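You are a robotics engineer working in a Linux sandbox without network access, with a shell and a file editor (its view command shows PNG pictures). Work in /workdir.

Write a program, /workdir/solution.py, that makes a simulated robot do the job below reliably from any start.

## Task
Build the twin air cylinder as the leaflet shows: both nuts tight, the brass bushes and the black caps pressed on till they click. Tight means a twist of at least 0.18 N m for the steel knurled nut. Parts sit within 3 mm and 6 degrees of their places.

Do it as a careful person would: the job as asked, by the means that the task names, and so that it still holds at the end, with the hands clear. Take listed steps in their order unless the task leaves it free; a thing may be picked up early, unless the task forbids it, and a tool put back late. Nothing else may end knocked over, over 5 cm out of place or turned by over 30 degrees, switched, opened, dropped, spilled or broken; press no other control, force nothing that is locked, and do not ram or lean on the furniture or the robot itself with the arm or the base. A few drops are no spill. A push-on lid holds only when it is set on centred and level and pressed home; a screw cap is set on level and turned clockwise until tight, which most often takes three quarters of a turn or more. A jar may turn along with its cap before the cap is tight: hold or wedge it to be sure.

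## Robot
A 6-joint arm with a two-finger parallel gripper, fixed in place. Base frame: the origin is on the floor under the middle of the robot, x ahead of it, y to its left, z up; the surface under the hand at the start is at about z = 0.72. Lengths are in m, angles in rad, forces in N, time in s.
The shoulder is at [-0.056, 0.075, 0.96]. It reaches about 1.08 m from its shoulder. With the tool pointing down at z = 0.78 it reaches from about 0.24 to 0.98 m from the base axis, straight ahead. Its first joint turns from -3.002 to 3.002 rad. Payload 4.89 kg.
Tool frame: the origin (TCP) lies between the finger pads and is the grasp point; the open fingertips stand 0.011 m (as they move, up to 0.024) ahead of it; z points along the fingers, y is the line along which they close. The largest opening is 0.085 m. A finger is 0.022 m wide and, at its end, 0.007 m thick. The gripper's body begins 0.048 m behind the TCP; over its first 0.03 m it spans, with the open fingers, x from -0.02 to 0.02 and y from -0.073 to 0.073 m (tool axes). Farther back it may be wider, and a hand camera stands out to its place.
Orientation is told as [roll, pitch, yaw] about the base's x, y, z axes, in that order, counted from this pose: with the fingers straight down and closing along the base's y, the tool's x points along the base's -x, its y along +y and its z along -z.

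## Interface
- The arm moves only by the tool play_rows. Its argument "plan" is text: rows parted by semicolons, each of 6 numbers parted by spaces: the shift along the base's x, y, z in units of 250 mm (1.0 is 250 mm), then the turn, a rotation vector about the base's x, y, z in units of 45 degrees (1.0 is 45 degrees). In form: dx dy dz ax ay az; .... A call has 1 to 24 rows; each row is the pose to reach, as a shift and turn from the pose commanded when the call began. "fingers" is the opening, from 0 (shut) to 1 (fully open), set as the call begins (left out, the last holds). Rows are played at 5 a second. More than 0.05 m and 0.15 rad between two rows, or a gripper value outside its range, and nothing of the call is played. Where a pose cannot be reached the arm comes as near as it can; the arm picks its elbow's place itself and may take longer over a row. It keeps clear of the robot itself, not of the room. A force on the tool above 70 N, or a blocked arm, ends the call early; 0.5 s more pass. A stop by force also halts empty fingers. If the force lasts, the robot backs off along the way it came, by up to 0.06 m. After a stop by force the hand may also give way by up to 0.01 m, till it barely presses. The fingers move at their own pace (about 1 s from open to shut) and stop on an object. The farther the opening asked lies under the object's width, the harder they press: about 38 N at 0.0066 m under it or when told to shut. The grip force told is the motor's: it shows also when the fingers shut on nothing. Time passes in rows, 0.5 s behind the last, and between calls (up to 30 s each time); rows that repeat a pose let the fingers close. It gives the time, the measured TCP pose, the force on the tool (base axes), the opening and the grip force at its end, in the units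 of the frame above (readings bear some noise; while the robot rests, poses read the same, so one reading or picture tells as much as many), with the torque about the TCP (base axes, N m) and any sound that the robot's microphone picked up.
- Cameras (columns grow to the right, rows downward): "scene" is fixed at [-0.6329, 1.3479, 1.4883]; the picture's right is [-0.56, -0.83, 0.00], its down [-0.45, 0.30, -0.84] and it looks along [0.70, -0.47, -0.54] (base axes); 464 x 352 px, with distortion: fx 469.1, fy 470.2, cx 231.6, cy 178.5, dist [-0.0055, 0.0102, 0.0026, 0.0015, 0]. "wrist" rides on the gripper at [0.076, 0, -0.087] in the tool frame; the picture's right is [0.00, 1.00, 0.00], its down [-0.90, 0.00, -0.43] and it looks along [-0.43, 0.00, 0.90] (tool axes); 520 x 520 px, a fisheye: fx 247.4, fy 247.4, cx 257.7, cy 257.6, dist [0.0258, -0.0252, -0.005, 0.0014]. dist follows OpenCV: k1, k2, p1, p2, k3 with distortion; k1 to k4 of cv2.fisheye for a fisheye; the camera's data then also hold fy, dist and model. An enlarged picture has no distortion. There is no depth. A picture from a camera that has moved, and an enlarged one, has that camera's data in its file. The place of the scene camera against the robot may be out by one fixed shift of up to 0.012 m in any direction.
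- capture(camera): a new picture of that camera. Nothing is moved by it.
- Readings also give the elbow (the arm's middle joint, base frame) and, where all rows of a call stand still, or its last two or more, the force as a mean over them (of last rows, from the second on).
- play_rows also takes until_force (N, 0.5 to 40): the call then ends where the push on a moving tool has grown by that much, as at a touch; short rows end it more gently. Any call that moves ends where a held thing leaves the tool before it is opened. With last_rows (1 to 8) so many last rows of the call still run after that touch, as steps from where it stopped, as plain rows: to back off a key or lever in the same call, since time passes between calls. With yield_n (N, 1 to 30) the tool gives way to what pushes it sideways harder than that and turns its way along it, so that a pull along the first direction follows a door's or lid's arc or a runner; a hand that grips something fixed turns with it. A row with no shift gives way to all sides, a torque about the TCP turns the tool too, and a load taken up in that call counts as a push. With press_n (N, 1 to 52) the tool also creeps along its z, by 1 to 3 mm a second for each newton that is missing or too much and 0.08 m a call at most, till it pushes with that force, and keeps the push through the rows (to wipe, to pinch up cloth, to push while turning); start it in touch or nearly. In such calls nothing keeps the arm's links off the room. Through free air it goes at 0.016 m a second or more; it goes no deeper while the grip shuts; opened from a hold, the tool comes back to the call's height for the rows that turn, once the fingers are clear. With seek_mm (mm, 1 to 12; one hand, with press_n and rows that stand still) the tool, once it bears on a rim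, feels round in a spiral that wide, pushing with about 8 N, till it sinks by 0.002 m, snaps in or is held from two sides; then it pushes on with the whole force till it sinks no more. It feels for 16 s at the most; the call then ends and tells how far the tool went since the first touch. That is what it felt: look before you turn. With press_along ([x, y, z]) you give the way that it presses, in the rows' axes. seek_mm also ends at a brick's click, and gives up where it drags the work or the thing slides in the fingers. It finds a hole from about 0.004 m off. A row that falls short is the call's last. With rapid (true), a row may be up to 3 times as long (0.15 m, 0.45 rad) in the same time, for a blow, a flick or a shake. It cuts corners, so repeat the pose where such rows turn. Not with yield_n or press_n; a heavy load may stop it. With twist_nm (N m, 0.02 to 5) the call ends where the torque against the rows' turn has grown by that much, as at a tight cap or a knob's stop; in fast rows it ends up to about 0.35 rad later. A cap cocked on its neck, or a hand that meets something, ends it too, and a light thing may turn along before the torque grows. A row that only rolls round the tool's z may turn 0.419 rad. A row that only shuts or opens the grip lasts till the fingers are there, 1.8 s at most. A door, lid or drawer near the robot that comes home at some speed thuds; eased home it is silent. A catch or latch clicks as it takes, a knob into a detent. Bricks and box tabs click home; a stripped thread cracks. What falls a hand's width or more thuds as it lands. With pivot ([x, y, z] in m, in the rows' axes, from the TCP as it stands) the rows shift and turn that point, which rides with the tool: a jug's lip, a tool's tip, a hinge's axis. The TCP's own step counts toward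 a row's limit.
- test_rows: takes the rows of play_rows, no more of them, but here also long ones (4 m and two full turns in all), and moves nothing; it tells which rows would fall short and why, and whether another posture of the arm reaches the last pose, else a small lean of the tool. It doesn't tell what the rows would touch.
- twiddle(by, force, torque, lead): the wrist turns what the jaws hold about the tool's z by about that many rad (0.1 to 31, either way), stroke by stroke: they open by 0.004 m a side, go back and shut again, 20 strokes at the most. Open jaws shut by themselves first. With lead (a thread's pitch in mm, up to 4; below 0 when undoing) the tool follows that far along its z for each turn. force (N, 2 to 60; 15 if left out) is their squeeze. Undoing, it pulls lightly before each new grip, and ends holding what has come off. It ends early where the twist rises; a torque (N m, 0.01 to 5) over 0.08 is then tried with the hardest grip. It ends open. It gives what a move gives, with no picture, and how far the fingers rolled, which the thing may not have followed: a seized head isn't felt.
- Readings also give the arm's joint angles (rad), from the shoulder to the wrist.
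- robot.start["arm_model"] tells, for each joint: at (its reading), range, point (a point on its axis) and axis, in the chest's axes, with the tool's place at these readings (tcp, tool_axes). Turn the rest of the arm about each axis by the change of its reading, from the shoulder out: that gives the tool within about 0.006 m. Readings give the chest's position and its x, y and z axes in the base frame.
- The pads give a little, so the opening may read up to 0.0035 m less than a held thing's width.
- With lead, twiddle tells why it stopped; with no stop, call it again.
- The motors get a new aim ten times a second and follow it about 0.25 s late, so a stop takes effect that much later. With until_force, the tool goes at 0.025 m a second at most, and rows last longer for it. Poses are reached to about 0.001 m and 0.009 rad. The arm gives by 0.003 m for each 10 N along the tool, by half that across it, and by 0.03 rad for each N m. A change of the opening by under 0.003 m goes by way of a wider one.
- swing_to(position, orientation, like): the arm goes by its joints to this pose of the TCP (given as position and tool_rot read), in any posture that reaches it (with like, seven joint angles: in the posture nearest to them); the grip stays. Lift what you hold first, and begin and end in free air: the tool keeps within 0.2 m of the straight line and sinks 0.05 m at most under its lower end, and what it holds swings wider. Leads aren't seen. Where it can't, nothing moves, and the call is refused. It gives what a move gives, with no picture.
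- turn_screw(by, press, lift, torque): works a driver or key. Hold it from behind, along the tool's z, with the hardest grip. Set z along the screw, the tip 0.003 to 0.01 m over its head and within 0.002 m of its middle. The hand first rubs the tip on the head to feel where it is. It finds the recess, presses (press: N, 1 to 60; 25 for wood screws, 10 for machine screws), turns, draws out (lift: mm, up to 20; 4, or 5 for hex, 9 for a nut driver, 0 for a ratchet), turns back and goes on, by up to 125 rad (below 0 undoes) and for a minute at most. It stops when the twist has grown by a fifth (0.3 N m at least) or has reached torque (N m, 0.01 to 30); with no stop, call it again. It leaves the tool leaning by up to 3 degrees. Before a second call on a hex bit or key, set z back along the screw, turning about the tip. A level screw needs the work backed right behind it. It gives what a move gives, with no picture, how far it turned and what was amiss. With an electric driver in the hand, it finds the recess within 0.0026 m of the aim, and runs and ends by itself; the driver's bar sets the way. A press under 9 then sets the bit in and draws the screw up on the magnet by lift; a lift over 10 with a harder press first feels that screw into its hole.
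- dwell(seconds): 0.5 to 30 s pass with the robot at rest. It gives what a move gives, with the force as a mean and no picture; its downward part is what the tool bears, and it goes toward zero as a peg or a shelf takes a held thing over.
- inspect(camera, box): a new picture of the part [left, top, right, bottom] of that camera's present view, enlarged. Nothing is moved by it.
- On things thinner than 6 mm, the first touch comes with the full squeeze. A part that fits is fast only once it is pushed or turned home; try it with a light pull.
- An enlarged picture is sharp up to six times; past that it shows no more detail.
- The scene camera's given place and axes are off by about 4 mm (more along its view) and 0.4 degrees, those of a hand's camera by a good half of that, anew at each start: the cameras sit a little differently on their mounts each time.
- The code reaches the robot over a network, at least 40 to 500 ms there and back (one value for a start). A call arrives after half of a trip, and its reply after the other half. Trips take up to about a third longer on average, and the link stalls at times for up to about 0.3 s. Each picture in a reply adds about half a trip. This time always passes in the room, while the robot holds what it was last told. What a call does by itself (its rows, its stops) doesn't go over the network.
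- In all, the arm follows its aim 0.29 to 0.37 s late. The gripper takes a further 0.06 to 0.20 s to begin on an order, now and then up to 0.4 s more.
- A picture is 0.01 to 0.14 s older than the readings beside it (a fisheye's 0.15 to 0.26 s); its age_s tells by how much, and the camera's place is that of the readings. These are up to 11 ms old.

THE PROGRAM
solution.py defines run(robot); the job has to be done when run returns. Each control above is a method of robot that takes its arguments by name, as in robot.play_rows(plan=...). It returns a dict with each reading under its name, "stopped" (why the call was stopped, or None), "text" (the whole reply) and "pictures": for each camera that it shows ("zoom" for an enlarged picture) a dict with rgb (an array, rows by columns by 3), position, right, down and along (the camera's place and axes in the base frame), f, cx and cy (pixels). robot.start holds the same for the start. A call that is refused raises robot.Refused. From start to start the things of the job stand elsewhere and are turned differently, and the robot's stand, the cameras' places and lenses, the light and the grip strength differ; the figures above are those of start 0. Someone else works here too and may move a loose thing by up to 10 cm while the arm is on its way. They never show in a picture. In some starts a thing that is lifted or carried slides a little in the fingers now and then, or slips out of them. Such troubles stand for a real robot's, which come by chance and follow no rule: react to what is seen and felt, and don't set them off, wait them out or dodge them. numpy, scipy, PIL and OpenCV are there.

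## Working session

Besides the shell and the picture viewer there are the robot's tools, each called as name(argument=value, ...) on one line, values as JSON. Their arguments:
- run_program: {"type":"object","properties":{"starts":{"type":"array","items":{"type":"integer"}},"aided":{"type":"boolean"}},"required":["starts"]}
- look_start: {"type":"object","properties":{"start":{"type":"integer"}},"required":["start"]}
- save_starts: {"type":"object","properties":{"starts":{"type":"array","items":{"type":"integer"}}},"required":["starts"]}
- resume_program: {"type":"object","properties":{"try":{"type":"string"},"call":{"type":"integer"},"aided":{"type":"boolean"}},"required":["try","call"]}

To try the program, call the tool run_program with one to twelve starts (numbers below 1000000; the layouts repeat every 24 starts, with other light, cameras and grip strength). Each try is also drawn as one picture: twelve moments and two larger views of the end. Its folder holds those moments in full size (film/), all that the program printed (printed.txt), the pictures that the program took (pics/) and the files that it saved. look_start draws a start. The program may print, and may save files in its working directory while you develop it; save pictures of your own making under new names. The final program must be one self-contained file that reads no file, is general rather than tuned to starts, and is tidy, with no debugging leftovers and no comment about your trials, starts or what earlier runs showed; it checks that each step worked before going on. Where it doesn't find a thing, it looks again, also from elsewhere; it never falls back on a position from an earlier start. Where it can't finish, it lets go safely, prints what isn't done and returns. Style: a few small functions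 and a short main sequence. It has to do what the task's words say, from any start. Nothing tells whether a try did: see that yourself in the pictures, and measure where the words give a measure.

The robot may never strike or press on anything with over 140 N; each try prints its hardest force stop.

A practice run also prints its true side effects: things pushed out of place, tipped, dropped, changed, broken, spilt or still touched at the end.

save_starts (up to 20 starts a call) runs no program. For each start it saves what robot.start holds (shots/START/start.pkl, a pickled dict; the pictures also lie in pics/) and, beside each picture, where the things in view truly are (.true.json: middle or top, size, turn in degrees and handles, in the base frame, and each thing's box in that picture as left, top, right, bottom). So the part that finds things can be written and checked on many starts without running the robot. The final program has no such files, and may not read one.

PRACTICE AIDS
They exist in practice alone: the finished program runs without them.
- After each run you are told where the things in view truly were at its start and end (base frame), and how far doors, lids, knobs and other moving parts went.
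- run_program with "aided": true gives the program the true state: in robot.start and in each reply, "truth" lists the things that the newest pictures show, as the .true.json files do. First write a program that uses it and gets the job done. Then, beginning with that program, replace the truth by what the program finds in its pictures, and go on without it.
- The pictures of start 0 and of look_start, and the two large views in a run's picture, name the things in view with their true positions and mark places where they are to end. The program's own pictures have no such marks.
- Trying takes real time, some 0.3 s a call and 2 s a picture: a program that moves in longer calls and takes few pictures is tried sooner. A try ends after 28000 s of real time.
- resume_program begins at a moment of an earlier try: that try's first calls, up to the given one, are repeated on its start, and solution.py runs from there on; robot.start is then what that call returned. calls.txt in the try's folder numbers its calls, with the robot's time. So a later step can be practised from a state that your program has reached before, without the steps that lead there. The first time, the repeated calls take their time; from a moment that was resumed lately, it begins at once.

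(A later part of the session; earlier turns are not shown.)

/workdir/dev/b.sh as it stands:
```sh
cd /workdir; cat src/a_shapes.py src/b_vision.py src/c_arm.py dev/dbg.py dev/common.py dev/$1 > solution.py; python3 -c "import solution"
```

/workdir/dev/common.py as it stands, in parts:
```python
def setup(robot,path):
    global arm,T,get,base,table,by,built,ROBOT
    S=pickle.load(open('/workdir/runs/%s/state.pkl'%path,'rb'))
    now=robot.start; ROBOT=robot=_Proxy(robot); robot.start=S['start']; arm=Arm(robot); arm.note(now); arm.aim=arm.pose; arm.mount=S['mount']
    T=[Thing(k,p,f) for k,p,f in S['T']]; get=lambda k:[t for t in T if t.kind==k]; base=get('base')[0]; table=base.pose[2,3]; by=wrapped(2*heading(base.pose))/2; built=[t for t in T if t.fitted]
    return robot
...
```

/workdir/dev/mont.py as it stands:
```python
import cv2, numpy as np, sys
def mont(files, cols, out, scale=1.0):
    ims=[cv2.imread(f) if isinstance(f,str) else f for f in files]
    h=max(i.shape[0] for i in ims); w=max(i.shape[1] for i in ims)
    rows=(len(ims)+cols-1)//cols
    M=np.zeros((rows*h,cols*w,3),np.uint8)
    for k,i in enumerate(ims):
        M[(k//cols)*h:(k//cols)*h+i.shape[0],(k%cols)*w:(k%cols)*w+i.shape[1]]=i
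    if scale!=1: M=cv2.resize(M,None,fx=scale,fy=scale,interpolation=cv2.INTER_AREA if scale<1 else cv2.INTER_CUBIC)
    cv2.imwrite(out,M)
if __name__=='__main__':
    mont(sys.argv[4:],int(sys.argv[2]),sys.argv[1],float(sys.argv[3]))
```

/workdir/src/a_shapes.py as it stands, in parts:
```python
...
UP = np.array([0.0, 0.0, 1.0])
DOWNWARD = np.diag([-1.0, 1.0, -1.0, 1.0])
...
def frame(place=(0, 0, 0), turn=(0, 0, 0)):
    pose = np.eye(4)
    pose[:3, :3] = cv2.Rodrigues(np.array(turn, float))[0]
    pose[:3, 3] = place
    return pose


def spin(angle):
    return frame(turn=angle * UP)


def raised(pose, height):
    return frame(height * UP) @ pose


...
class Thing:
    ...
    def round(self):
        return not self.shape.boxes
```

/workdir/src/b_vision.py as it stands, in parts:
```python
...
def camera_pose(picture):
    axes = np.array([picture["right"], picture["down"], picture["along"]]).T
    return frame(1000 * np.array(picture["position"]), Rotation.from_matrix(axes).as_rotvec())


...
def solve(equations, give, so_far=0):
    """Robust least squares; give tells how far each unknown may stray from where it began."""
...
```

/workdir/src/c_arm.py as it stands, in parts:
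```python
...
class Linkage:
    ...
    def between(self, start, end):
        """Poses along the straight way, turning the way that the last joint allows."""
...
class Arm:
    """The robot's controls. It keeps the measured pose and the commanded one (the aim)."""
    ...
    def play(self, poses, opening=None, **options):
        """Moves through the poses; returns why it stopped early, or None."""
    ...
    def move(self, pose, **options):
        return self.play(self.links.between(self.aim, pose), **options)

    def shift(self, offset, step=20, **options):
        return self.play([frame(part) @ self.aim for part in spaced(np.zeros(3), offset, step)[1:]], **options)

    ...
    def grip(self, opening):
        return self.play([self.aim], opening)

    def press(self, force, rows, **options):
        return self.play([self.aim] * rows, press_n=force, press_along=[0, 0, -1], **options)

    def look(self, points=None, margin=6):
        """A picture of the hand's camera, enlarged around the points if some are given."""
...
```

resume_program(try="012_start6", call=293, aided=true)

```text
start 6: the program ran to its end; ended at 773 s after 126 calls; force stops 0; side effects: none; picture: runs/013_start6/film.png
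truly, at the start (base frame, m): cylinder base middle [0.628, 0.036, 0.785], turned 139.0 degrees; blue cylinder head middle [0.92, 0.009, 0.73], turned -33.0 degrees; red yoke middle [0.879, 0.218, 0.726], turned 12.0 degrees; cylinder barrel middle [0.385, 0.509, 0.765], turned 103.0 degrees; piston rod middle [0.576, 0.414, 0.803], turned -45.0 degrees; white stop sleeve middle [0.439, 0.449, 0.735], turned -130.0 degrees; cylinder barrel middle [0.743, 0.101, 0.765], turned -117.0 degrees; piston rod middle [0.626, 0.364, 0.803], turned -45.0 degrees; white stop sleeve middle [0.491, 0.096, 0.735], turned 88.0 degrees; steel knurled nut middle [0.81, 0.12, 0.73], turned 129.0 degrees; brass guide bush middle [0.646, 0.24, 0.732], turned 149.0 degrees; black buffer cap middle [0.798, 0.173, 0.729], turned -155.0 degrees; steel knurled nut middle [0.854, 0.333, 0.73], turned 117.0 degrees; brass guide bush middle [0.55, 0.161, 0.732], turned 20.0 degrees; black buffer cap middle [0.902, 0.139, 0.729], turned 94.0 degrees
truly, at the end (base frame, m): cylinder base middle [0.628, 0.034, 0.785], turned 140.0 degrees; blue cylinder head middle [0.622, 0.027, 0.831], turned -40.0 degrees; red yoke middle [0.623, 0.027, 0.876], turned -40.0 degrees; cylinder barrel middle [0.643, 0.01, 0.781], turned 35.0 degrees; cylinder barrel middle [0.603, 0.044, 0.781], turned -111.0 degrees; piston rod middle [0.603, 0.044, 0.814], turned -131.0 degrees; steel knurled nut middle [0.681, -0.022, 0.851], turned 37.0 degrees; brass guide bush middle [0.642, 0.01, 0.841], turned 137.0 degrees; black buffer cap middle [0.643, 0.01, 0.892], turned 88.0 degrees; steel knurled nut middle [0.564, 0.076, 0.851], turned 86.0 degrees; brass guide bush middle [0.55, 0.161, 0.732], turned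 20.0 degrees; black buffer cap middle [0.603, 0.044, 0.892], turned -26.0 degrees
.11] T [-0.02, 0.05, 0.01] w21.9 {'heard': 'snap'}
   rel [0.12 0.13 0.44]
   press #390 t727 [642.   10.6 911.3] [0.003, -0.002, -0.698] F [-2.    0.66 11.2 ] T [-0.03, 0.11, 0.0] w21.9 
   rel [0.22 0.13 0.34]
   press #391 t729 [642.   10.7 911.3] [0.003, -0.003, -0.698] F [-3.71  1.03 18.75] T [-0.02, 0.15, 0.01] w21.9 
   rel [0.24 0.21 0.34]
   press #392 t730 [642.2  10.5 909.7] [0.005, -0.007, -0.698] F [-6.02  1.02 25.32] T [0.0, 0.12, -0.06] w21.9 
   rel [ 0.57 -0.02 -1.26]
   press #393 t732 [642.7  10.  905.7] [0.002, -0.009, -0.703] F [-4.18  1.27 30.29] T [-0.09, 0.2, 0.01] w21.5 
   rel [ 1.05 -0.63 -5.26]
   press #394 t734 [642.8   9.9 905.4] [0.0, -0.009, -0.705] F [-5.33  1.27 42.21] T [-0.1, 0.33, -0.01] w21.5 
   rel [ 1.12 -0.78 -5.56]
   open #395 t736 [643.2  10.2 905.7] [0.0, -0.009, -0.705] F [-0.18 -0.02  0.23] T [0.03, 0.02, 0.02] w29.5 
cap 0.93 [0.05 0.65 0.28] tilt [0. 0.] yaw 0.00
   truth [('cap', [0.643, 0.01, 0.892], 88.0, 0), ('cap', [0.902, 0.139, 0.729], 94.0, 0)]
cap seen 0.93 [901.88 139.   719.89] tilt [0. 0.] yaw 80.21
   grip #404 t749 [902.2 139.5 748.2] [0.002, 0.001, 1.4] F [-0.03 -0.08 -0.06] T [0.0, -0.03, -0.01] w21.5 
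   expect [ -0.52   0.18 -28.31] tilt [-1.  2.] yaw 0.00
   held 0.8 [ -0.21  -0.08 -28.52] tilt [-2.  3.] yaw -0.00
   host 0.922077922077922 [ 24.65   1.05 171.99]
[-0.7   0.22 13.1 ]
   press #410 t761 [603.4  43.1 910.4] [0.005, 0.003, -0.709] F [-0.3   0.02  3.16] T [0.01, 0.04, 0.01] w21.5 {'heard': 'snap'}
   rel [ 0.44 -0.11 -0.01]
   press #411 t763 [603.6  43.1 910.4] [0.005, 0.005, -0.709] F [-1.54  0.48 11.19] T [0.0, 0.14, 0.01] w21.5 
   rel [ 0.6  -0.08 -0.  ]
   press #412 t764 [604.1  42.9 910.3] [0.005, 0.002, -0.709] F [-1.73  0.24 18.77] T [0.02, 0.11, 0.01] w21.5 
   rel [ 1.16 -0.33 -0.11]
   press #413 t766 [604.1  43.  910.1] [0.009, -0.004, -0.709] F [-2.02 -0.13 26.08] T [-0.03, 0.09, -0.03] w21.5 
   rel [ 1.37 -0.26 -0.31]
   press #414 t767 [604.3  42.7 905.6] [0.009, -0.005, -0.709] F [-1.9   0.39 30.01] T [-0.08, 0.09, -0.02] w21.5 
   rel [ 1.59 -0.58 -4.81]
   press #415 t769 [604.7  42.8 905.4] [0.009, -0.007, -0.711] F [-5.    0.74 41.93] T [-0.1, 0.16, -0.06] w21.5 
   rel [ 2.03 -0.51 -5.01]
   open #416 t771 [605.1  42.8 905.6] [0.007, -0.007, -0.711] F [-0.28  0.32  0.14] T [-0.02, 0.03, 0.01] w29.7 
cap 0.94 [-0.14  0.23  0.15] tilt [0. 0.] yaw 0.00
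   truth [('cap', [0.643, 0.01, 0.892], 88.0, 0), ('cap', [0.603, 0.044, 0.892], -26.0, 0)]
saved at 419
```

```bash
cd /workdir; cat runs/013_start6/printed.txt | sed 's/the torque grew by the amount asked; the commanded pose is now the measured one/TQ/' | cut -c1-200 | head -80
```

```text
   turn #298 t568 [564.2  77.3 873. ] [0.0, -0.002, 1.407] F [ 0.7  0.2 -0.8] T [0.03, -0.01, -0.1] w27.3 {'stopped in row 3': 'TQ'}
   turn #299 t570 [564.2  77.4 873.1] [0.0, -0.002, 1.257] F [-1.1 -0.2  0. ] T [-0.06, -0.02, -0.03] w27.3 {'stopped in row 4': 'TQ'}
   turn #300 t572 [564.2  77.5 873.1] [0.0, 0.0, 1.199] F [ 0.   0.2 -0.5] T [-0.03, 0.04, -0.12] w27.3 {'stopped in row 3': 'TQ'}
nut 0.81 [0.16 0.08 0.15] tilt [0. 0.] yaw -0.00
   truth [('base', [0.628, 0.035, 0.785], 140.0, 0), ('head', [0.622, 0.028, 0.831], -40.0, 0), ('nut', [0.68, -0.021, 0.851], 122.0, 0), ('nut', [0.564, 0.078, 0.851], 85.0, 0)]
   turn #307 t582 [680. -21. 873.] [0.003, 0.002, 0.879] F [-0.2 -0.2  0.4] T [0.01, 0.0, -0.09] w27.8 {'stopped in row 5': 'TQ'}
   turn #308 t590 [680.5 -20.9 872.9] [0.0, 0.002, -0.103] F [0.9 0.6 0.1] T [0.11, 0.02, -0.21] w27.4 {'stopped in row 20': 'TQ'}
   turn #309 t591 [680.6 -20.7 872.9] [0.0, 0.002, -0.155] F [ 0.1  0.9 -0.4] T [-0.05, 0.04, -0.26] w27.4 {'stopped in row 3': 'TQ'}
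nut 0.88 [ 0.27  0.2  -0.02] tilt [0. 0.] yaw -0.00
   truth [('base', [0.628, 0.035, 0.785], 140.0, 0), ('head', [0.622, 0.028, 0.831], -41.0, 0), ('nut', [0.68, -0.021, 0.851], 37.0, 0), ('nut', [0.564, 0.078, 0.851], 85.0, 0)]
   turn #316 t601 [564.3  77.4 873.1] [0.0, 0.002, 1.482] F [-0.6 -0.2 -0.3] T [0.0, 0.0, -0.31] w28.0 {'stopped in row 2': 'TQ'}
   turn #317 t603 [564.3  77.9 873.1] [0.0, 0.002, 1.213] F [ 0.5 -0.2  0.9] T [-0.02, 0.0, -0.26] w27.0 {'stopped in row 8': 'TQ'}
   turn #318 t604 [564.3  77.9 873.1] [0.0, 0.002, 1.196] F [ 0.2 -0.1  0.1] T [0.01, 0.01, -0.21] w27.0 {'stopped in row 3': 'TQ'}
nut 0.83 [0.34 0.08 0.15] tilt [0. 0.] yaw -0.00
   truth [('base', [0.628, 0.035, 0.785], 140.0, 0), ('head', [0.622, 0.028, 0.831], -41.0, 0), ('nut', [0.68, -0.021, 0.851], 37.0, 0), ('nut', [0.564, 0.078, 0.851], 85.0, 0)]
bush seen 0.94 [645.74 240.47 719.89] tilt [0. 0.] yaw 0.00
   grip #326 t615 [645.6 239.9 756. ] [-0.002, -0.002, 0.003] F [ 0.13 -0.13  0.28] T [-0.01, -0.01, -0.01] w24.9 
   expect [  0.07   0.64 -36.11] tilt [ 2. -2.] yaw -0.17
   held 0.93 [  0.28  -0.02 -36.35] tilt [ 2. -3.] yaw -0.17
   host 0.8876404494382022 [-26.55   0.26 172.  ]
[ 0.21 -0.45 66.46]
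   press #331 t624 [642.1  10.7 904. ] [-0.002, -0.004, -0.203] F [ 0.11 -0.04 -0.65] T [-0.03, -0.01, 0.01] w24.9 
   rel [ 0.21 -0.35 38.76]
   press #332 t628 [642.   10.8 875.9] [-0.002, -0.002, -0.203] F [ 0.05  0.08 -0.71] T [0.0, 0.0, -0.01] w24.9 
   rel [ 0.04 -0.24 10.66]
   press #333 t631 [641.3  11.4 865.2] [-0.002, -0.004, -0.203] F [-1.58  1.39  2.66] T [0.02, 0.02, 0.02] w24.9 {'heard': 'snap'}
   rel [-0.59  0.35 -0.04]
   press #334 t632 [641.3  11.4 865.2] [0.0, -0.004, -0.203] F [-3.58  3.2  10.47] T [0.02, 0.1, 0.01] w24.9 
   rel [-0.58  0.42 -0.04]
   press #335 t634 [641.3  11.3 865.1] [0.0, -0.004, -0.203] F [-5.58  3.44 17.48] T [0.09, 0.14, 0.01] w24.9 
   rel [-0.58  0.32 -0.14]
   press #336 t635 [641.4  11.4 864.9] [0.0, -0.005, -0.203] F [-6.75  3.04 26.12] T [0.05, 0.22, 0.04] w24.9 
   rel [-0.44  0.41 -0.34]
   press #337 t637 [641.4  11.4 864.9] [0.0, -0.005, -0.203] F [-8.27  2.23 34.32] T [0.05, 0.32, 0.03] w24.9 
   rel [-0.44  0.41 -0.34]
   press #338 t638 [641.4  11.4 864.9] [-0.002, -0.005, -0.203] F [-9.76  2.27 42.68] T [0.09, 0.33, -0.02] w24.9 
   rel [-0.46  0.34 -0.34]
   open #339 t641 [641.8  11.4 865. ] [-0.002, -0.004, -0.203] F [0.01 0.08 0.1 ] T [0.01, -0.01, 0.0] w32.8 {'heard': 'pop'}
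bush 0.95 [-0.35  0.32  0.01] tilt [0. 0.] yaw 0.00
   truth [('bush', [0.642, 0.011, 0.841], 137.0, 0), ('bush', [0.55, 0.161, 0.732], 20.0, 0)]
bush seen 0.96 [549.6  160.84 719.89] tilt [0. 0.] yaw 0.00
   grip #347 t652 [548.5 161.6 779.4] [0.002, -0.002, 0.0] F [-0.93  1.07  0.59] T [0.03, -0.01, -0.02] w0.0 
   expect [  0.98  -0.88 -59.51] tilt [2. 2.] yaw -0.00
   held 0.12 [  0.67  -0.03 -60.81] tilt [-18.  -1.] yaw 0.00
   host 0.9222222222222223 [ 24.47   1.04 171.99]
[-0.37 -0.55 66.  ]
   press #352 t660 [603.7  43.1 929.2] [-0.004, 0.016, -0.204] F [ 0.09 -0.1  -0.13] T [0.01, -0.05, -0.02] w0.0 
   rel [ 0.43 -0.45 39.5 ]
   press #353 t663 [603.6  43.7 915.7] [-0.004, 0.016, -0.204] F [-0.08 -0.08  3.06] T [0.01, 0.01, 0.01] w0.0 
   rel [ 0.33  0.15 26.  ]
   press #354 t666 [603.1  43.1 915.5] [-0.003, 0.014, -0.204] F [-0.01 -0.11  5.84] T [-0.01, -0.02, 0.04] w0.0 
   rel [-0.04 -0.42 25.8 ]
   press #355 t668 [603.8  43.1 915.7] [-0.002, 0.014, -0.204] F [-0.23  0.54 10.87] T [0.05, 0.03, 0.02] w0.0 
   rel [ 0.67 -0.36 26.  ]
   press #356 t669 [604.2  43.2 915.7] [-0.002, 0.01, -0.205] F [-1.    0.12 18.22] T [0.06, 0.02, -0.03] w0.0 
   rel [ 1.31 -0.31 26.  ]
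   press #357 t671 [604.2  43.2 915.6] [-0.002, 0.007, -0.204] F [-0.88 -0.22 26.28] T [0.07, 0.04, 0.07] w0.0 
   rel [ 1.49 -0.35 25.9 ]
   press #358 t672 [605.3  43.  915.6] [-0.002, 0.005, -0.204] F [-1.88 -0.18 34.89] T [0.04, 0.09, 0.02] w0.0 
   rel [ 2.71 -0.57 25.9 ]
   press #359 t674 [605.4  42.6 915.6] [0.0, 0.002, -0.204] F [-2.4  -0.02 42.47] T [0.1, 0.1, -0.02] w0.0 
   rel [ 3.01 -0.89 25.9 ]
   open #360 t676 [606.   42.9 915.9] [0.0, 0.003, -0.204] F [-0.12  0.03  0.33] T [-0.02, 0.06, -0.03] w33.0 
bush 0.14 [ 0.01  0.05 -4.87] tilt [0. 0.] yaw 0.00
   truth [('bush', [0.642, 0.01, 0.841], 137.0, 0), ('bush', [0.55, 0.161, 0.732], 20.0, 0)]
yoke seen 0.96 [879.01 217.65 719.89] tilt [0. 0.] yaw 12.48
   grip #368 t688 [878.3 218.3 744.9] [-0.002, 0.003, 0.215] F [ 0.07 -0.34  0.23] T [-0.01, 0.05, -0.01] w26.0 
   expect [  0.63  -0.74 -25.01] tilt [-3. -2.] yaw 0.16
   held 0.96 [  0.79  -0.08 -24.84] tilt [-4.  2.] yaw 0.35
   host 0.0 [-26.55   0.26 172.  ]
   host 0.7352941176470589 [ 24.67   1.31 171.99]
[ 0.25  0.08 24.97]
   press #373 t698 [622.6  27.1 894.7] [0.005, 0.005, -0.712] F [ 0.14 -0.03  0.08] T [0.1, 0.11, 0.03] w26.0 
   rel [ 0.69 -0.37 -0.04]
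   open #374 t700 [622.5  27.1 894.8] [0.005, 0.003, -0.712] F [-0.01  0.09  0.14] T [0.01, -0.03, 0.0] w34.3 
yoke 0.9 [ 0.4   0.32 -0.03] tilt [0. 0.] yaw 0.00
   truth [('yoke', [0.623, 0.027, 0.876], -41.0, 1)]
cap seen 0.9 [797.61 172.89 719.89] tilt [0. 0.] yaw 80.21
   grip #383 t714 [797.7 171.6 748.9] [0.002, 0.0, 1.402] F [ 0.07 -0.03  0.07] T [0.0, 0.03, 0.01] w21.9 
   expect [  1.26   0.25 -29.01] tilt [-0.  2.] yaw -0.11
```

```bash
cd /workdir && cat > dev/e6.py <<'EOF'
def sh(tag): print(tag,'#%d'%_CALLS[0],arm.pose[:3,3],arm.force,arm.reply.get('heard',''),(arm.reply['stopped'] or '')[:50])
def run(robot):
    robot=setup(robot,'012_start6'); _CALLS[0]=332
    arm.shift(-4*UP); sh('down')
    for k in range(14):
        arm.play([raised(arm.aim,-.8)]*3); sh('down')
        if 'heard' in arm.reply: break
    for k in range(14):
        arm.play([raised(arm.aim,1)]*3); sh('up')
        if 'heard' in arm.reply: break
    for f in (6,10,15): arm.press(f,4); sh('press')
    arm.press(2,6); sh('ease')
    arm.grip(33); sh('open')
    arm.grip(0); sh('shut')
    arm.press(40,8); sh('press')
    arm.play([arm.aim]*2); sh('hold')
    arm.press(40,8); sh('press')
    arm.grip(33); sh('open')
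    arm.grip(0); sh('shut')
    for f in (6,10,15): arm.press(f,4); sh('press')
    print(arm.reply['text'][-300:])
    arm.grip(33); sh('open')
EOF
sh dev/b.sh e6.py; sed -n 343,348p runs/013_start6/calls.txt
```

```text
343 647.4 s play_rows
344 647.6 s inspect
345 648.7 s swing_to
346 649.9 s play_rows
347 651.5 s play_rows
348 654.4 s play_rows
```

resume_program(try="013_start6", call=332, aided=true)

```text
start 6: the program ran to its end; ended at 677 s after 33 calls; force stops 0; side effects: none; picture: runs/014_start6/film.png
truly, at the start (base frame, m): cylinder base middle [0.628, 0.036, 0.785], turned 139.0 degrees; blue cylinder head middle [0.92, 0.009, 0.73], turned -33.0 degrees; red yoke middle [0.879, 0.218, 0.726], turned 12.0 degrees; cylinder barrel middle [0.385, 0.509, 0.765], turned 103.0 degrees; piston rod middle [0.576, 0.414, 0.803], turned -45.0 degrees; white stop sleeve middle [0.439, 0.449, 0.735], turned -130.0 degrees; cylinder barrel middle [0.743, 0.101, 0.765], turned -117.0 degrees; piston rod middle [0.626, 0.364, 0.803], turned -45.0 degrees; white stop sleeve middle [0.491, 0.096, 0.735], turned 88.0 degrees; steel knurled nut middle [0.81, 0.12, 0.73], turned 129.0 degrees; brass guide bush middle [0.646, 0.24, 0.732], turned 149.0 degrees; black buffer cap middle [0.798, 0.173, 0.729], turned -155.0 degrees; steel knurled nut middle [0.854, 0.333, 0.73], turned 117.0 degrees; brass guide bush middle [0.55, 0.161, 0.732], turned 20.0 degrees; black buffer cap middle [0.902, 0.139, 0.729], turned 94.0 degrees
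truly, at the end (base frame, m): cylinder base middle [0.628, 0.035, 0.785], turned 140.0 degrees; blue cylinder head middle [0.622, 0.028, 0.831], turned -41.0 degrees; red yoke middle [0.879, 0.218, 0.726], turned 12.0 degrees; cylinder barrel middle [0.642, 0.011, 0.781], turned 35.0 degrees; piston rod middle [0.642, 0.011, 0.814], turned -131.0 degrees; cylinder barrel middle [0.603, 0.045, 0.781], turned -111.0 degrees; piston rod middle [0.603, 0.045, 0.814], turned -131.0 degrees; steel knurled nut middle [0.68, -0.021, 0.851], turned 37.0 degrees; brass guide bush middle [0.642, 0.011, 0.841], turned 137.0 degrees; black buffer cap middle [0.798, 0.173, 0.729], turned -155.0 degrees; steel knurled nut middle [0.564, 0.078, 0.851], turned 85.0 degrees; black buffer cap middle [0.902, 0.139, 0.729], turned 94.0 degrees
down #333 [641.9  11.  872.7] [-3.1  1.7  0.3]  
down #334 [641.9  11.  871.9] [-2.1   2.27  0.75]  
down #335 [641.8  11.1 871.7] [-0.82  0.34 -0.19]  
down #336 [641.6  10.9 870.7] [-1.66  2.91  0.42]  
down #337 [641.6  11.2 869.5] [-0.48  0.85 -0.15]  
down #338 [641.6  11.2 868.5] [-0.31 -0.01 -0.71]  
down #339 [641.5  11.  867.3] [ 0.31  0.02 -0.45]  
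down #340 [641.4  11.  866.6] [0.33 3.09 0.58]  
down #341 [641.4  11.  866.5] [ 0.44  2.82 -0.03]  
down #342 [641.6  11.  866.2] [-1.15  2.49  2.05]  
down #343 [641.7  11.1 866.1] [-2.01  2.49  2.22]  
down #344 [641.2  11.2 865.2] [-2.63  4.04  4.08] snap 
up #345 [641.3  11.1 865.2] [-3.16  5.29  2.86]  
up #346 [641.2  11.2 865.2] [-1.09  2.71  0.16]  
up #347 [641.2  11.2 865.2] [-0.49  2.72 -2.07]  
up #348 [641.2  11.1 865.2] [-0.32  2.25 -4.46]  
up #349 [641.2  11.1 865.2] [ 0.18  2.55 -6.67]  
up #350 [641.7  10.9 869.4] [-1.63  2.54 -0.64] pop 
press #351 [641.4  11.3 865.3] [-1.63  1.72  3.17] snap 
press #352 [641.4  11.3 865.3] [-3.37  3.5   8.57]  
press #353 [641.4  11.3 865.3] [-4.81  3.67 13.45]  
ease #354 [641.4  11.3 865.3] [-2.5   2.9   3.89]  
open #355 [641.4  11.4 865.3] [0.01 0.09 0.06]  
shut #356 [641.4  11.3 865.4] [-0.15 -0.02  0.34]  
press #357 [641.5  11.3 865. ] [-7.52  1.48 32.48]  
hold #358 [641.5  11.3 865. ] [-9.31  1.91 39.41]  
press #359 [641.5  11.3 865. ] [-9.31  1.94 40.14]  
open #360 [641.9  11.4 865. ] [ 0.03 -0.03  0.27] pop 
shut #361 [641.6  11.3 865.2] [-0.69  0.    0.26] snap 
press #362 [641.6  11.3 865.1] [-1.97  0.03  5.98]  
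press #363 [641.6  11.3 865.1] [-2.81  0.16  8.84]  
press #364 [641.6  11.3 865.1] [-3.74  0.49 14.15]  
p_width: 0.0249
gripper_force: 35.9
joint angles: [-0.213, 0.389, 0.0, 1.864, 2.255, 1.573, -0.01]
elbow: [0.218, -0.0288, 1.3514]
joints allow a turn about the tool's z of: [2.967, -2.967]
chest position: [-0.0004, 0.0001, 0.96]
chest axes: [[1.0, 0.0, 0.0004], [0.0, 1.0, 0.0], [-0.0004, 0.0, 1.0]]
open #365 [641.6  11.3 865.1] [ 0.13 -0.12  0.31]
```

```bash
cd /workdir && python3 dev/mont.py /tmp/m.png 4 0.9 $(for i in $(seq 0 23); do ls shots/$i/pics/*scene.png; done); cat > dev/stat.py <<'EOF'
import pickle,json,glob,numpy as np
np.set_printoptions(precision=2,suppress=True,linewidth=200)
for s in range(24):
    S=pickle.load(open(f'shots/{s}/start.pkl','rb')); T={}
    for f in glob.glob(f'shots/{s}/pics/*.true.json'):
        J=json.load(open(f)); J=J if isinstance(J,list) else J['things']
        for t in J: T[(t['name'],tuple(t['centre']))]=t
    c=S['pictures']['scene']; p=np.array(c['position']); a=np.array(c['along']); look=p+a*(.72-p[2])/a[2]
    P=np.array([t['centre'] for t in T.values() if t['name']!='leaflet' and t['name'].split()[-1] in 'base head yoke barrel rod sleeve nut bush cap'.split()])
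    h=np.array(S['position']); az=lambda q:np.degrees(np.arctan2(q[...,1],q[...,0]-.06)); r=lambda q:np.hypot(q[...,0]-.06,q[...,1])
    print(s,len(P),'hand r%.2f az%.0f z%.2f'%(r(h),az(h),h[2]),S['tool_rot'],'look r%.2f az%.0f'%(r(look),az(look)),'parts az %.0f..%.0f r %.2f..%.2f'%(az(P).min(),az(P).max(),r(P).min(),r(P).max()),'dmax look %.2f hand %.2f'%(np.linalg.norm(P[:,:2]-look[:2],axis=1).max(),np.linalg.norm(P[:,:2]-h[:2],axis=1).max()),[(t['name'],t['centre'][:2],t['yaw']) for t in T.values() if t['name'].split()[-1] not in 'base head yoke barrel rod sleeve nut bush cap'.split()])
EOF
python3 dev/stat.py
```

```text
0 15 hand r0.61 az70 z1.06 [0.0, 0.0, 0.0] look r0.74 az66 parts az 47..103 r 0.58..0.93 dmax look 0.45 hand 0.46 [('leaflet', [0.106, 0.389], 173.0)]
1 15 hand r0.43 az29 z1.02 [0.0, 0.0, 0.0] look r0.74 az47 parts az 9..63 r 0.47..0.95 dmax look 0.51 hand 0.63 []
2 15 hand r0.49 az19 z1.06 [0.0, 0.0, 0.0] look r0.75 az33 parts az 5..64 r 0.61..0.91 dmax look 0.41 hand 0.54 []
3 15 hand r0.57 az34 z1.07 [0.0, 0.0, 0.0] look r0.76 az64 parts az 42..93 r 0.51..1.03 dmax look 0.39 hand 0.74 []
4 15 hand r0.41 az-5 z0.99 [-0.002, 0.0, 0.002] look r0.77 az42 parts az 6..69 r 0.59..0.95 dmax look 0.50 hand 0.81 []
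5 15 hand r0.43 az60 z0.99 [0.0, 0.002, 0.002] look r0.74 az34 parts az 1..60 r 0.69..1.04 dmax look 0.47 hand 0.76 []
6 15 hand r0.47 az45 z1.04 [0.0, 0.0, 0.0] look r0.61 az30 parts az 1..57 r 0.44..0.86 dmax look 0.44 hand 0.62 []
7 15 hand r0.39 az40 z1.07 [0.0, 0.0, 0.0] look r0.74 az39 parts az 7..53 r 0.53..1.02 dmax look 0.47 hand 0.70 []
8 15 hand r0.60 az89 z1.06 [0.0, 0.0, 0.0] look r0.67 az46 parts az 3..63 r 0.53..0.96 dmax look 0.56 hand 0.97 []
9 15 hand r0.49 az50 z0.98 [0.0, 0.0, 0.0] look r0.73 az49 parts az 30..80 r 0.54..0.92 dmax look 0.38 hand 0.47 []
10 15 hand r0.53 az63 z1.07 [0.0, 0.0, 0.0] look r0.71 az33 parts az 0..53 r 0.59..0.95 dmax look 0.42 hand 0.73 []
11 15 hand r0.55 az24 z1.04 [0.0, 0.0, 0.0] look r0.79 az30 parts az 10..62 r 0.70..1.00 dmax look 0.45 hand 0.54 []
12 15 hand r0.50 az-7 z1.06 [0.0, 0.0, 0.0] look r0.69 az-10 parts az -48..9 r 0.55..0.96 dmax look 0.49 hand 0.55 [('leaflet', [0.37, -0.254], 93.0)]
13 15 hand r0.62 az93 z1.07 [0.0, 0.0, 0.0] look r0.75 az59 parts az 23..70 r 0.52..0.97 dmax look 0.48 hand 0.82 []
14 15 hand r0.50 az22 z1.07 [0.0, 0.0, 0.0] look r0.82 az48 parts az 15..67 r 0.65..1.01 dmax look 0.54 hand 0.62 []
15 15 hand r0.46 az96 z1.02 [0.0, 0.0, 0.0] look r0.67 az43 parts az 14..69 r 0.53..0.92 dmax look 0.36 hand 0.87 []
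16 15 hand r0.60 az68 z1.07 [0.0, 0.0, 0.002] look r0.67 az36 parts az 0..65 r 0.51..0.91 dmax look 0.48 hand 0.81 []
17 15 hand r0.41 az-16 z1.03 [0.0, 0.0, 0.0] look r0.76 az38 parts az 7..62 r 0.59..1.05 dmax look 0.48 hand 0.90 []
18 15 hand r0.61 az91 z1.00 [0.0, 0.0, 0.0] look r0.78 az56 parts az 22..71 r 0.59..0.90 dmax look 0.49 hand 0.86 []
19 15 hand r0.44 az77 z1.07 [0.0, 0.0, 0.0] look r0.67 az63 parts az 19..92 r 0.42..0.87 dmax look 0.51 hand 0.66 []
20 15 hand r0.50 az7 z1.06 [0.0, 0.0, 0.0] look r0.68 az28 parts az -0..51 r 0.54..1.03 dmax look 0.40 hand 0.57 []
21 15 hand r0.45 az61 z0.99 [0.0, 0.0, 0.002] look r0.74 az48 parts az 11..76 r 0.57..0.93 dmax look 0.46 hand 0.54 []
22 15 hand r0.57 az42 z1.05 [0.0, 0.0, 0.0] look r0.71 az45 parts az 22..71 r 0.58..0.97 dmax look 0.34 hand 0.42 []
23 15 hand r0.54 az39 z1.06 [0.0, 0.001, 0.002] look r0.65 az-9 parts az -39..31 r 0.49..0.87 dmax look 0.48 hand 0.71 [('leaflet', [0.376, 0.007], 95.0)]
```

View /tmp/m.png

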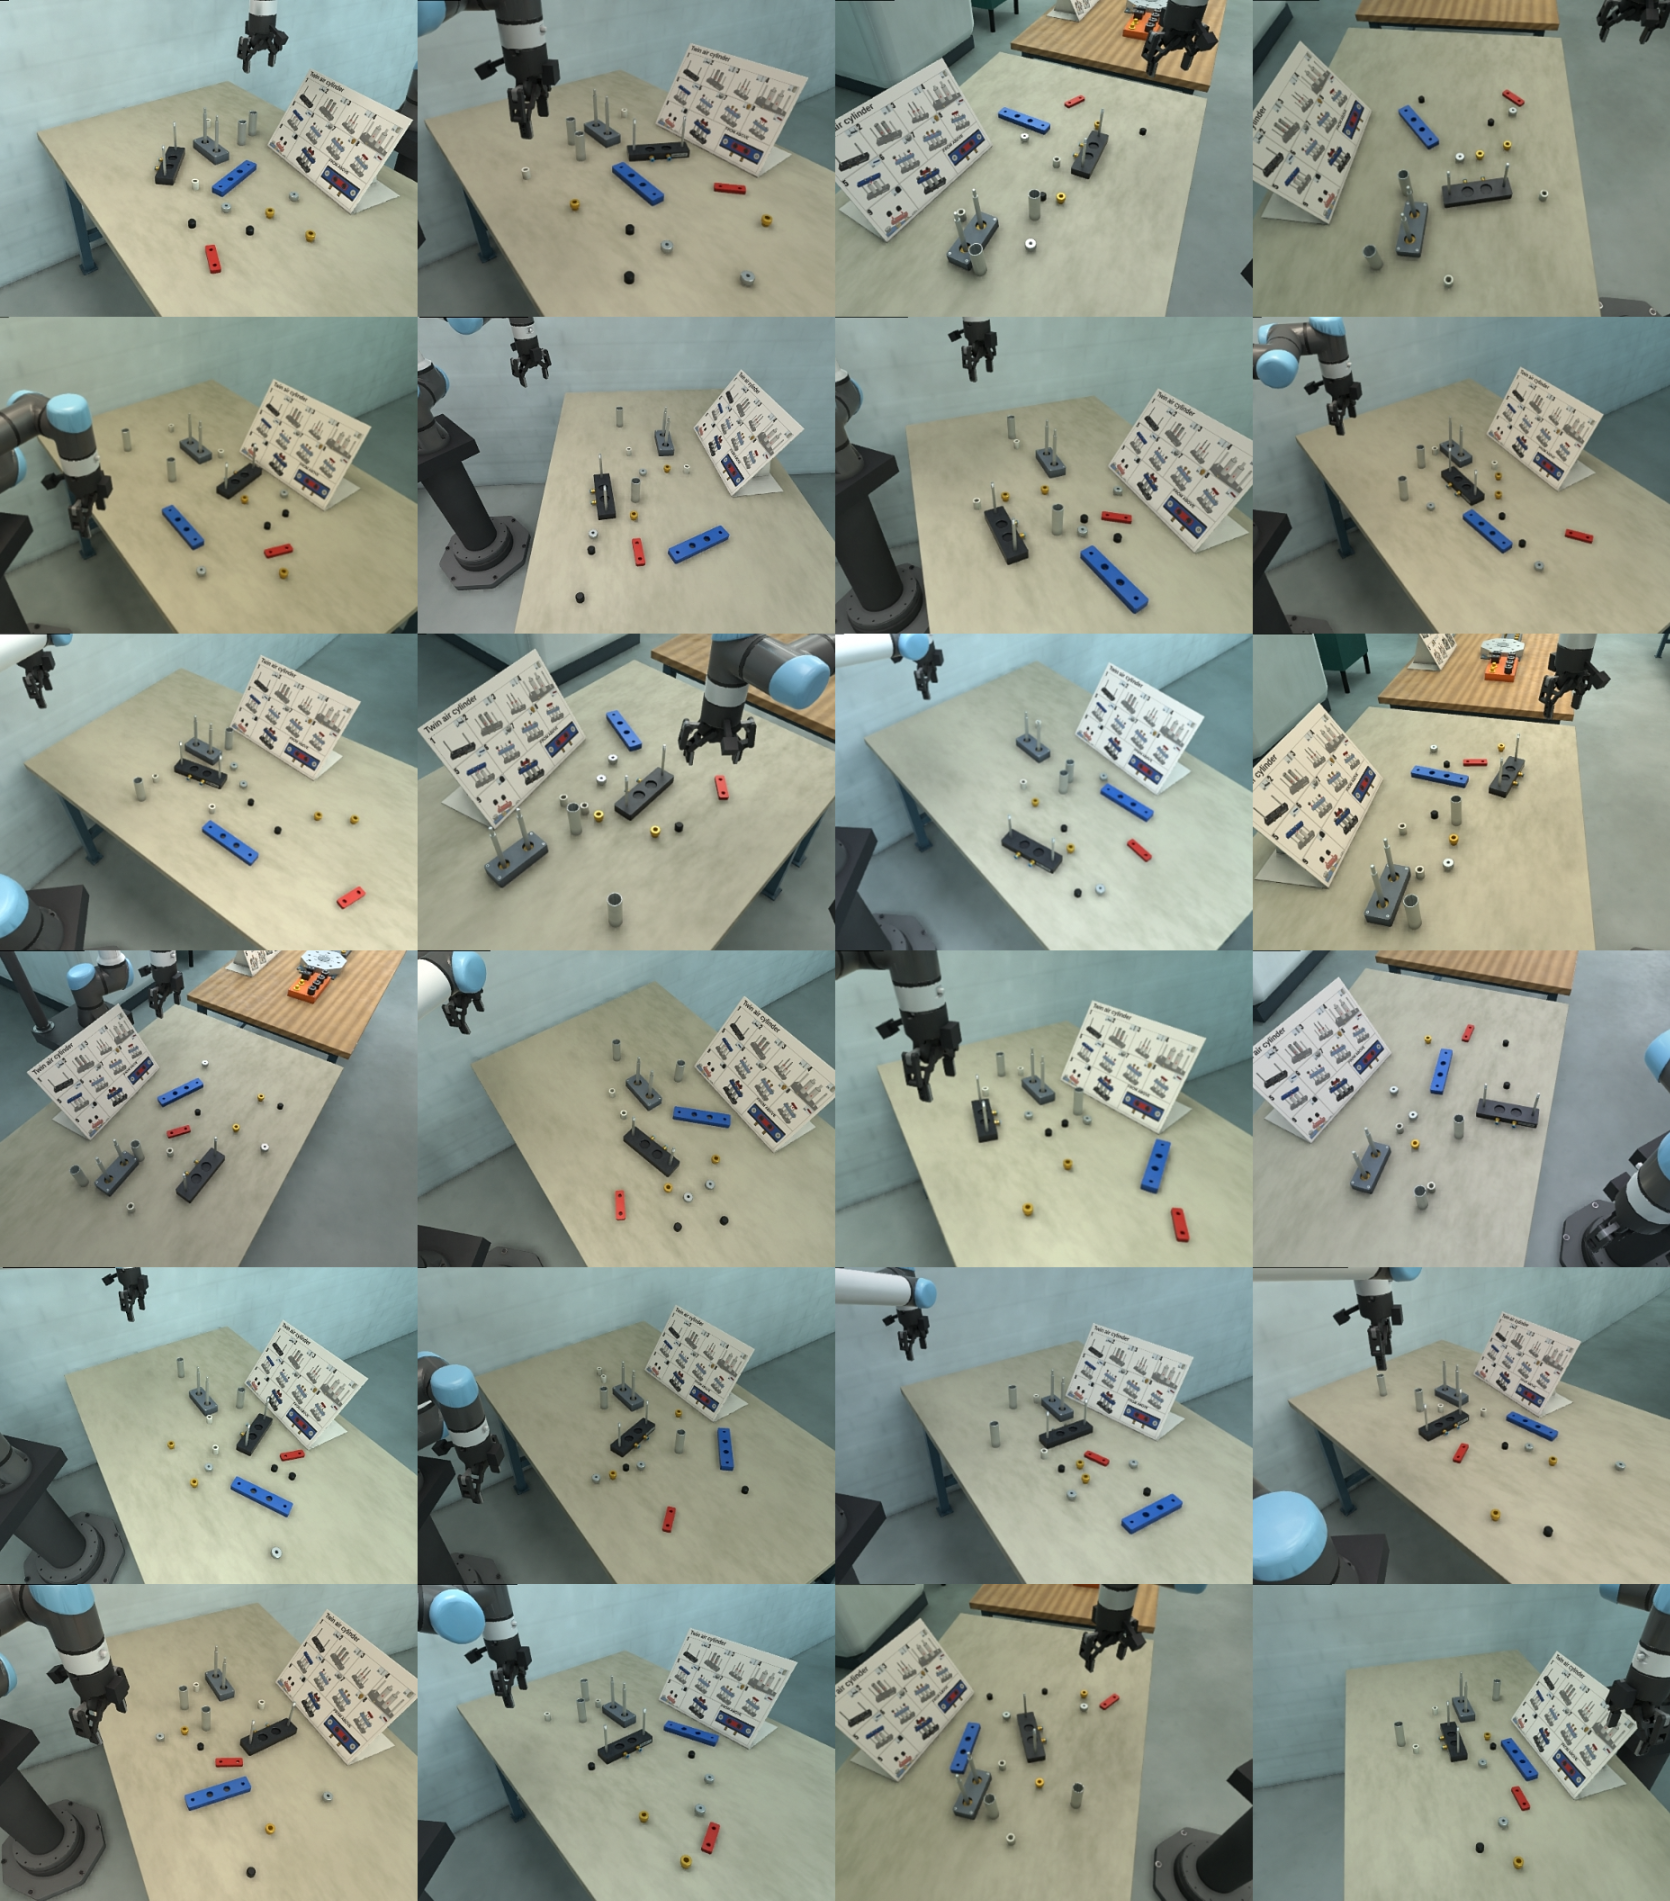

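```bash
cd /workdir && cat > dev/e7.py <<'EOF'
def run(robot):
    arm=Arm(robot); sc=camera_pose(robot.start['pictures']['scene']); c=sc[:3,3]+sc[:3,2]*(720-sc[2,3])/sc[2,2]
    o=arm.links.shoulder*(1,1,0); az=np.arctan2(*(c-o)[1::-1]); log=[]
    arm.move(raised(arm.aim,1070-arm.aim[2,3]))
    ds=np.array([-.6,-.3,0,.3,.6]); 
    if np.arctan2(*(arm.aim[:3,3]-o)[1::-1])>az: ds=-ds
    for d in ds:
        p=frame(o)@spin(az+d)@frame((740,0,1070),np.pi/2*UP)@DOWNWARD@frame((-76,0,0))
        arm.play(arm.links.between(arm.aim,p)+[p]); v=arm.look(); log.append((v.picture,arm.pose,arm.mount,arm.reply['joint angles'],arm.reply['elbow']))
        m,pan,roll,links=arm.links.solve(p); print(round(m),pan,roll,arm.reply['joint angles'],links[1][:2],arm.reply['elbow']) if d==0 else 0
    pickle.dump((robot.start,log),open('log.pkl','wb'))
EOF
sh dev/b.sh e7.py
```

```text
(no output)
```

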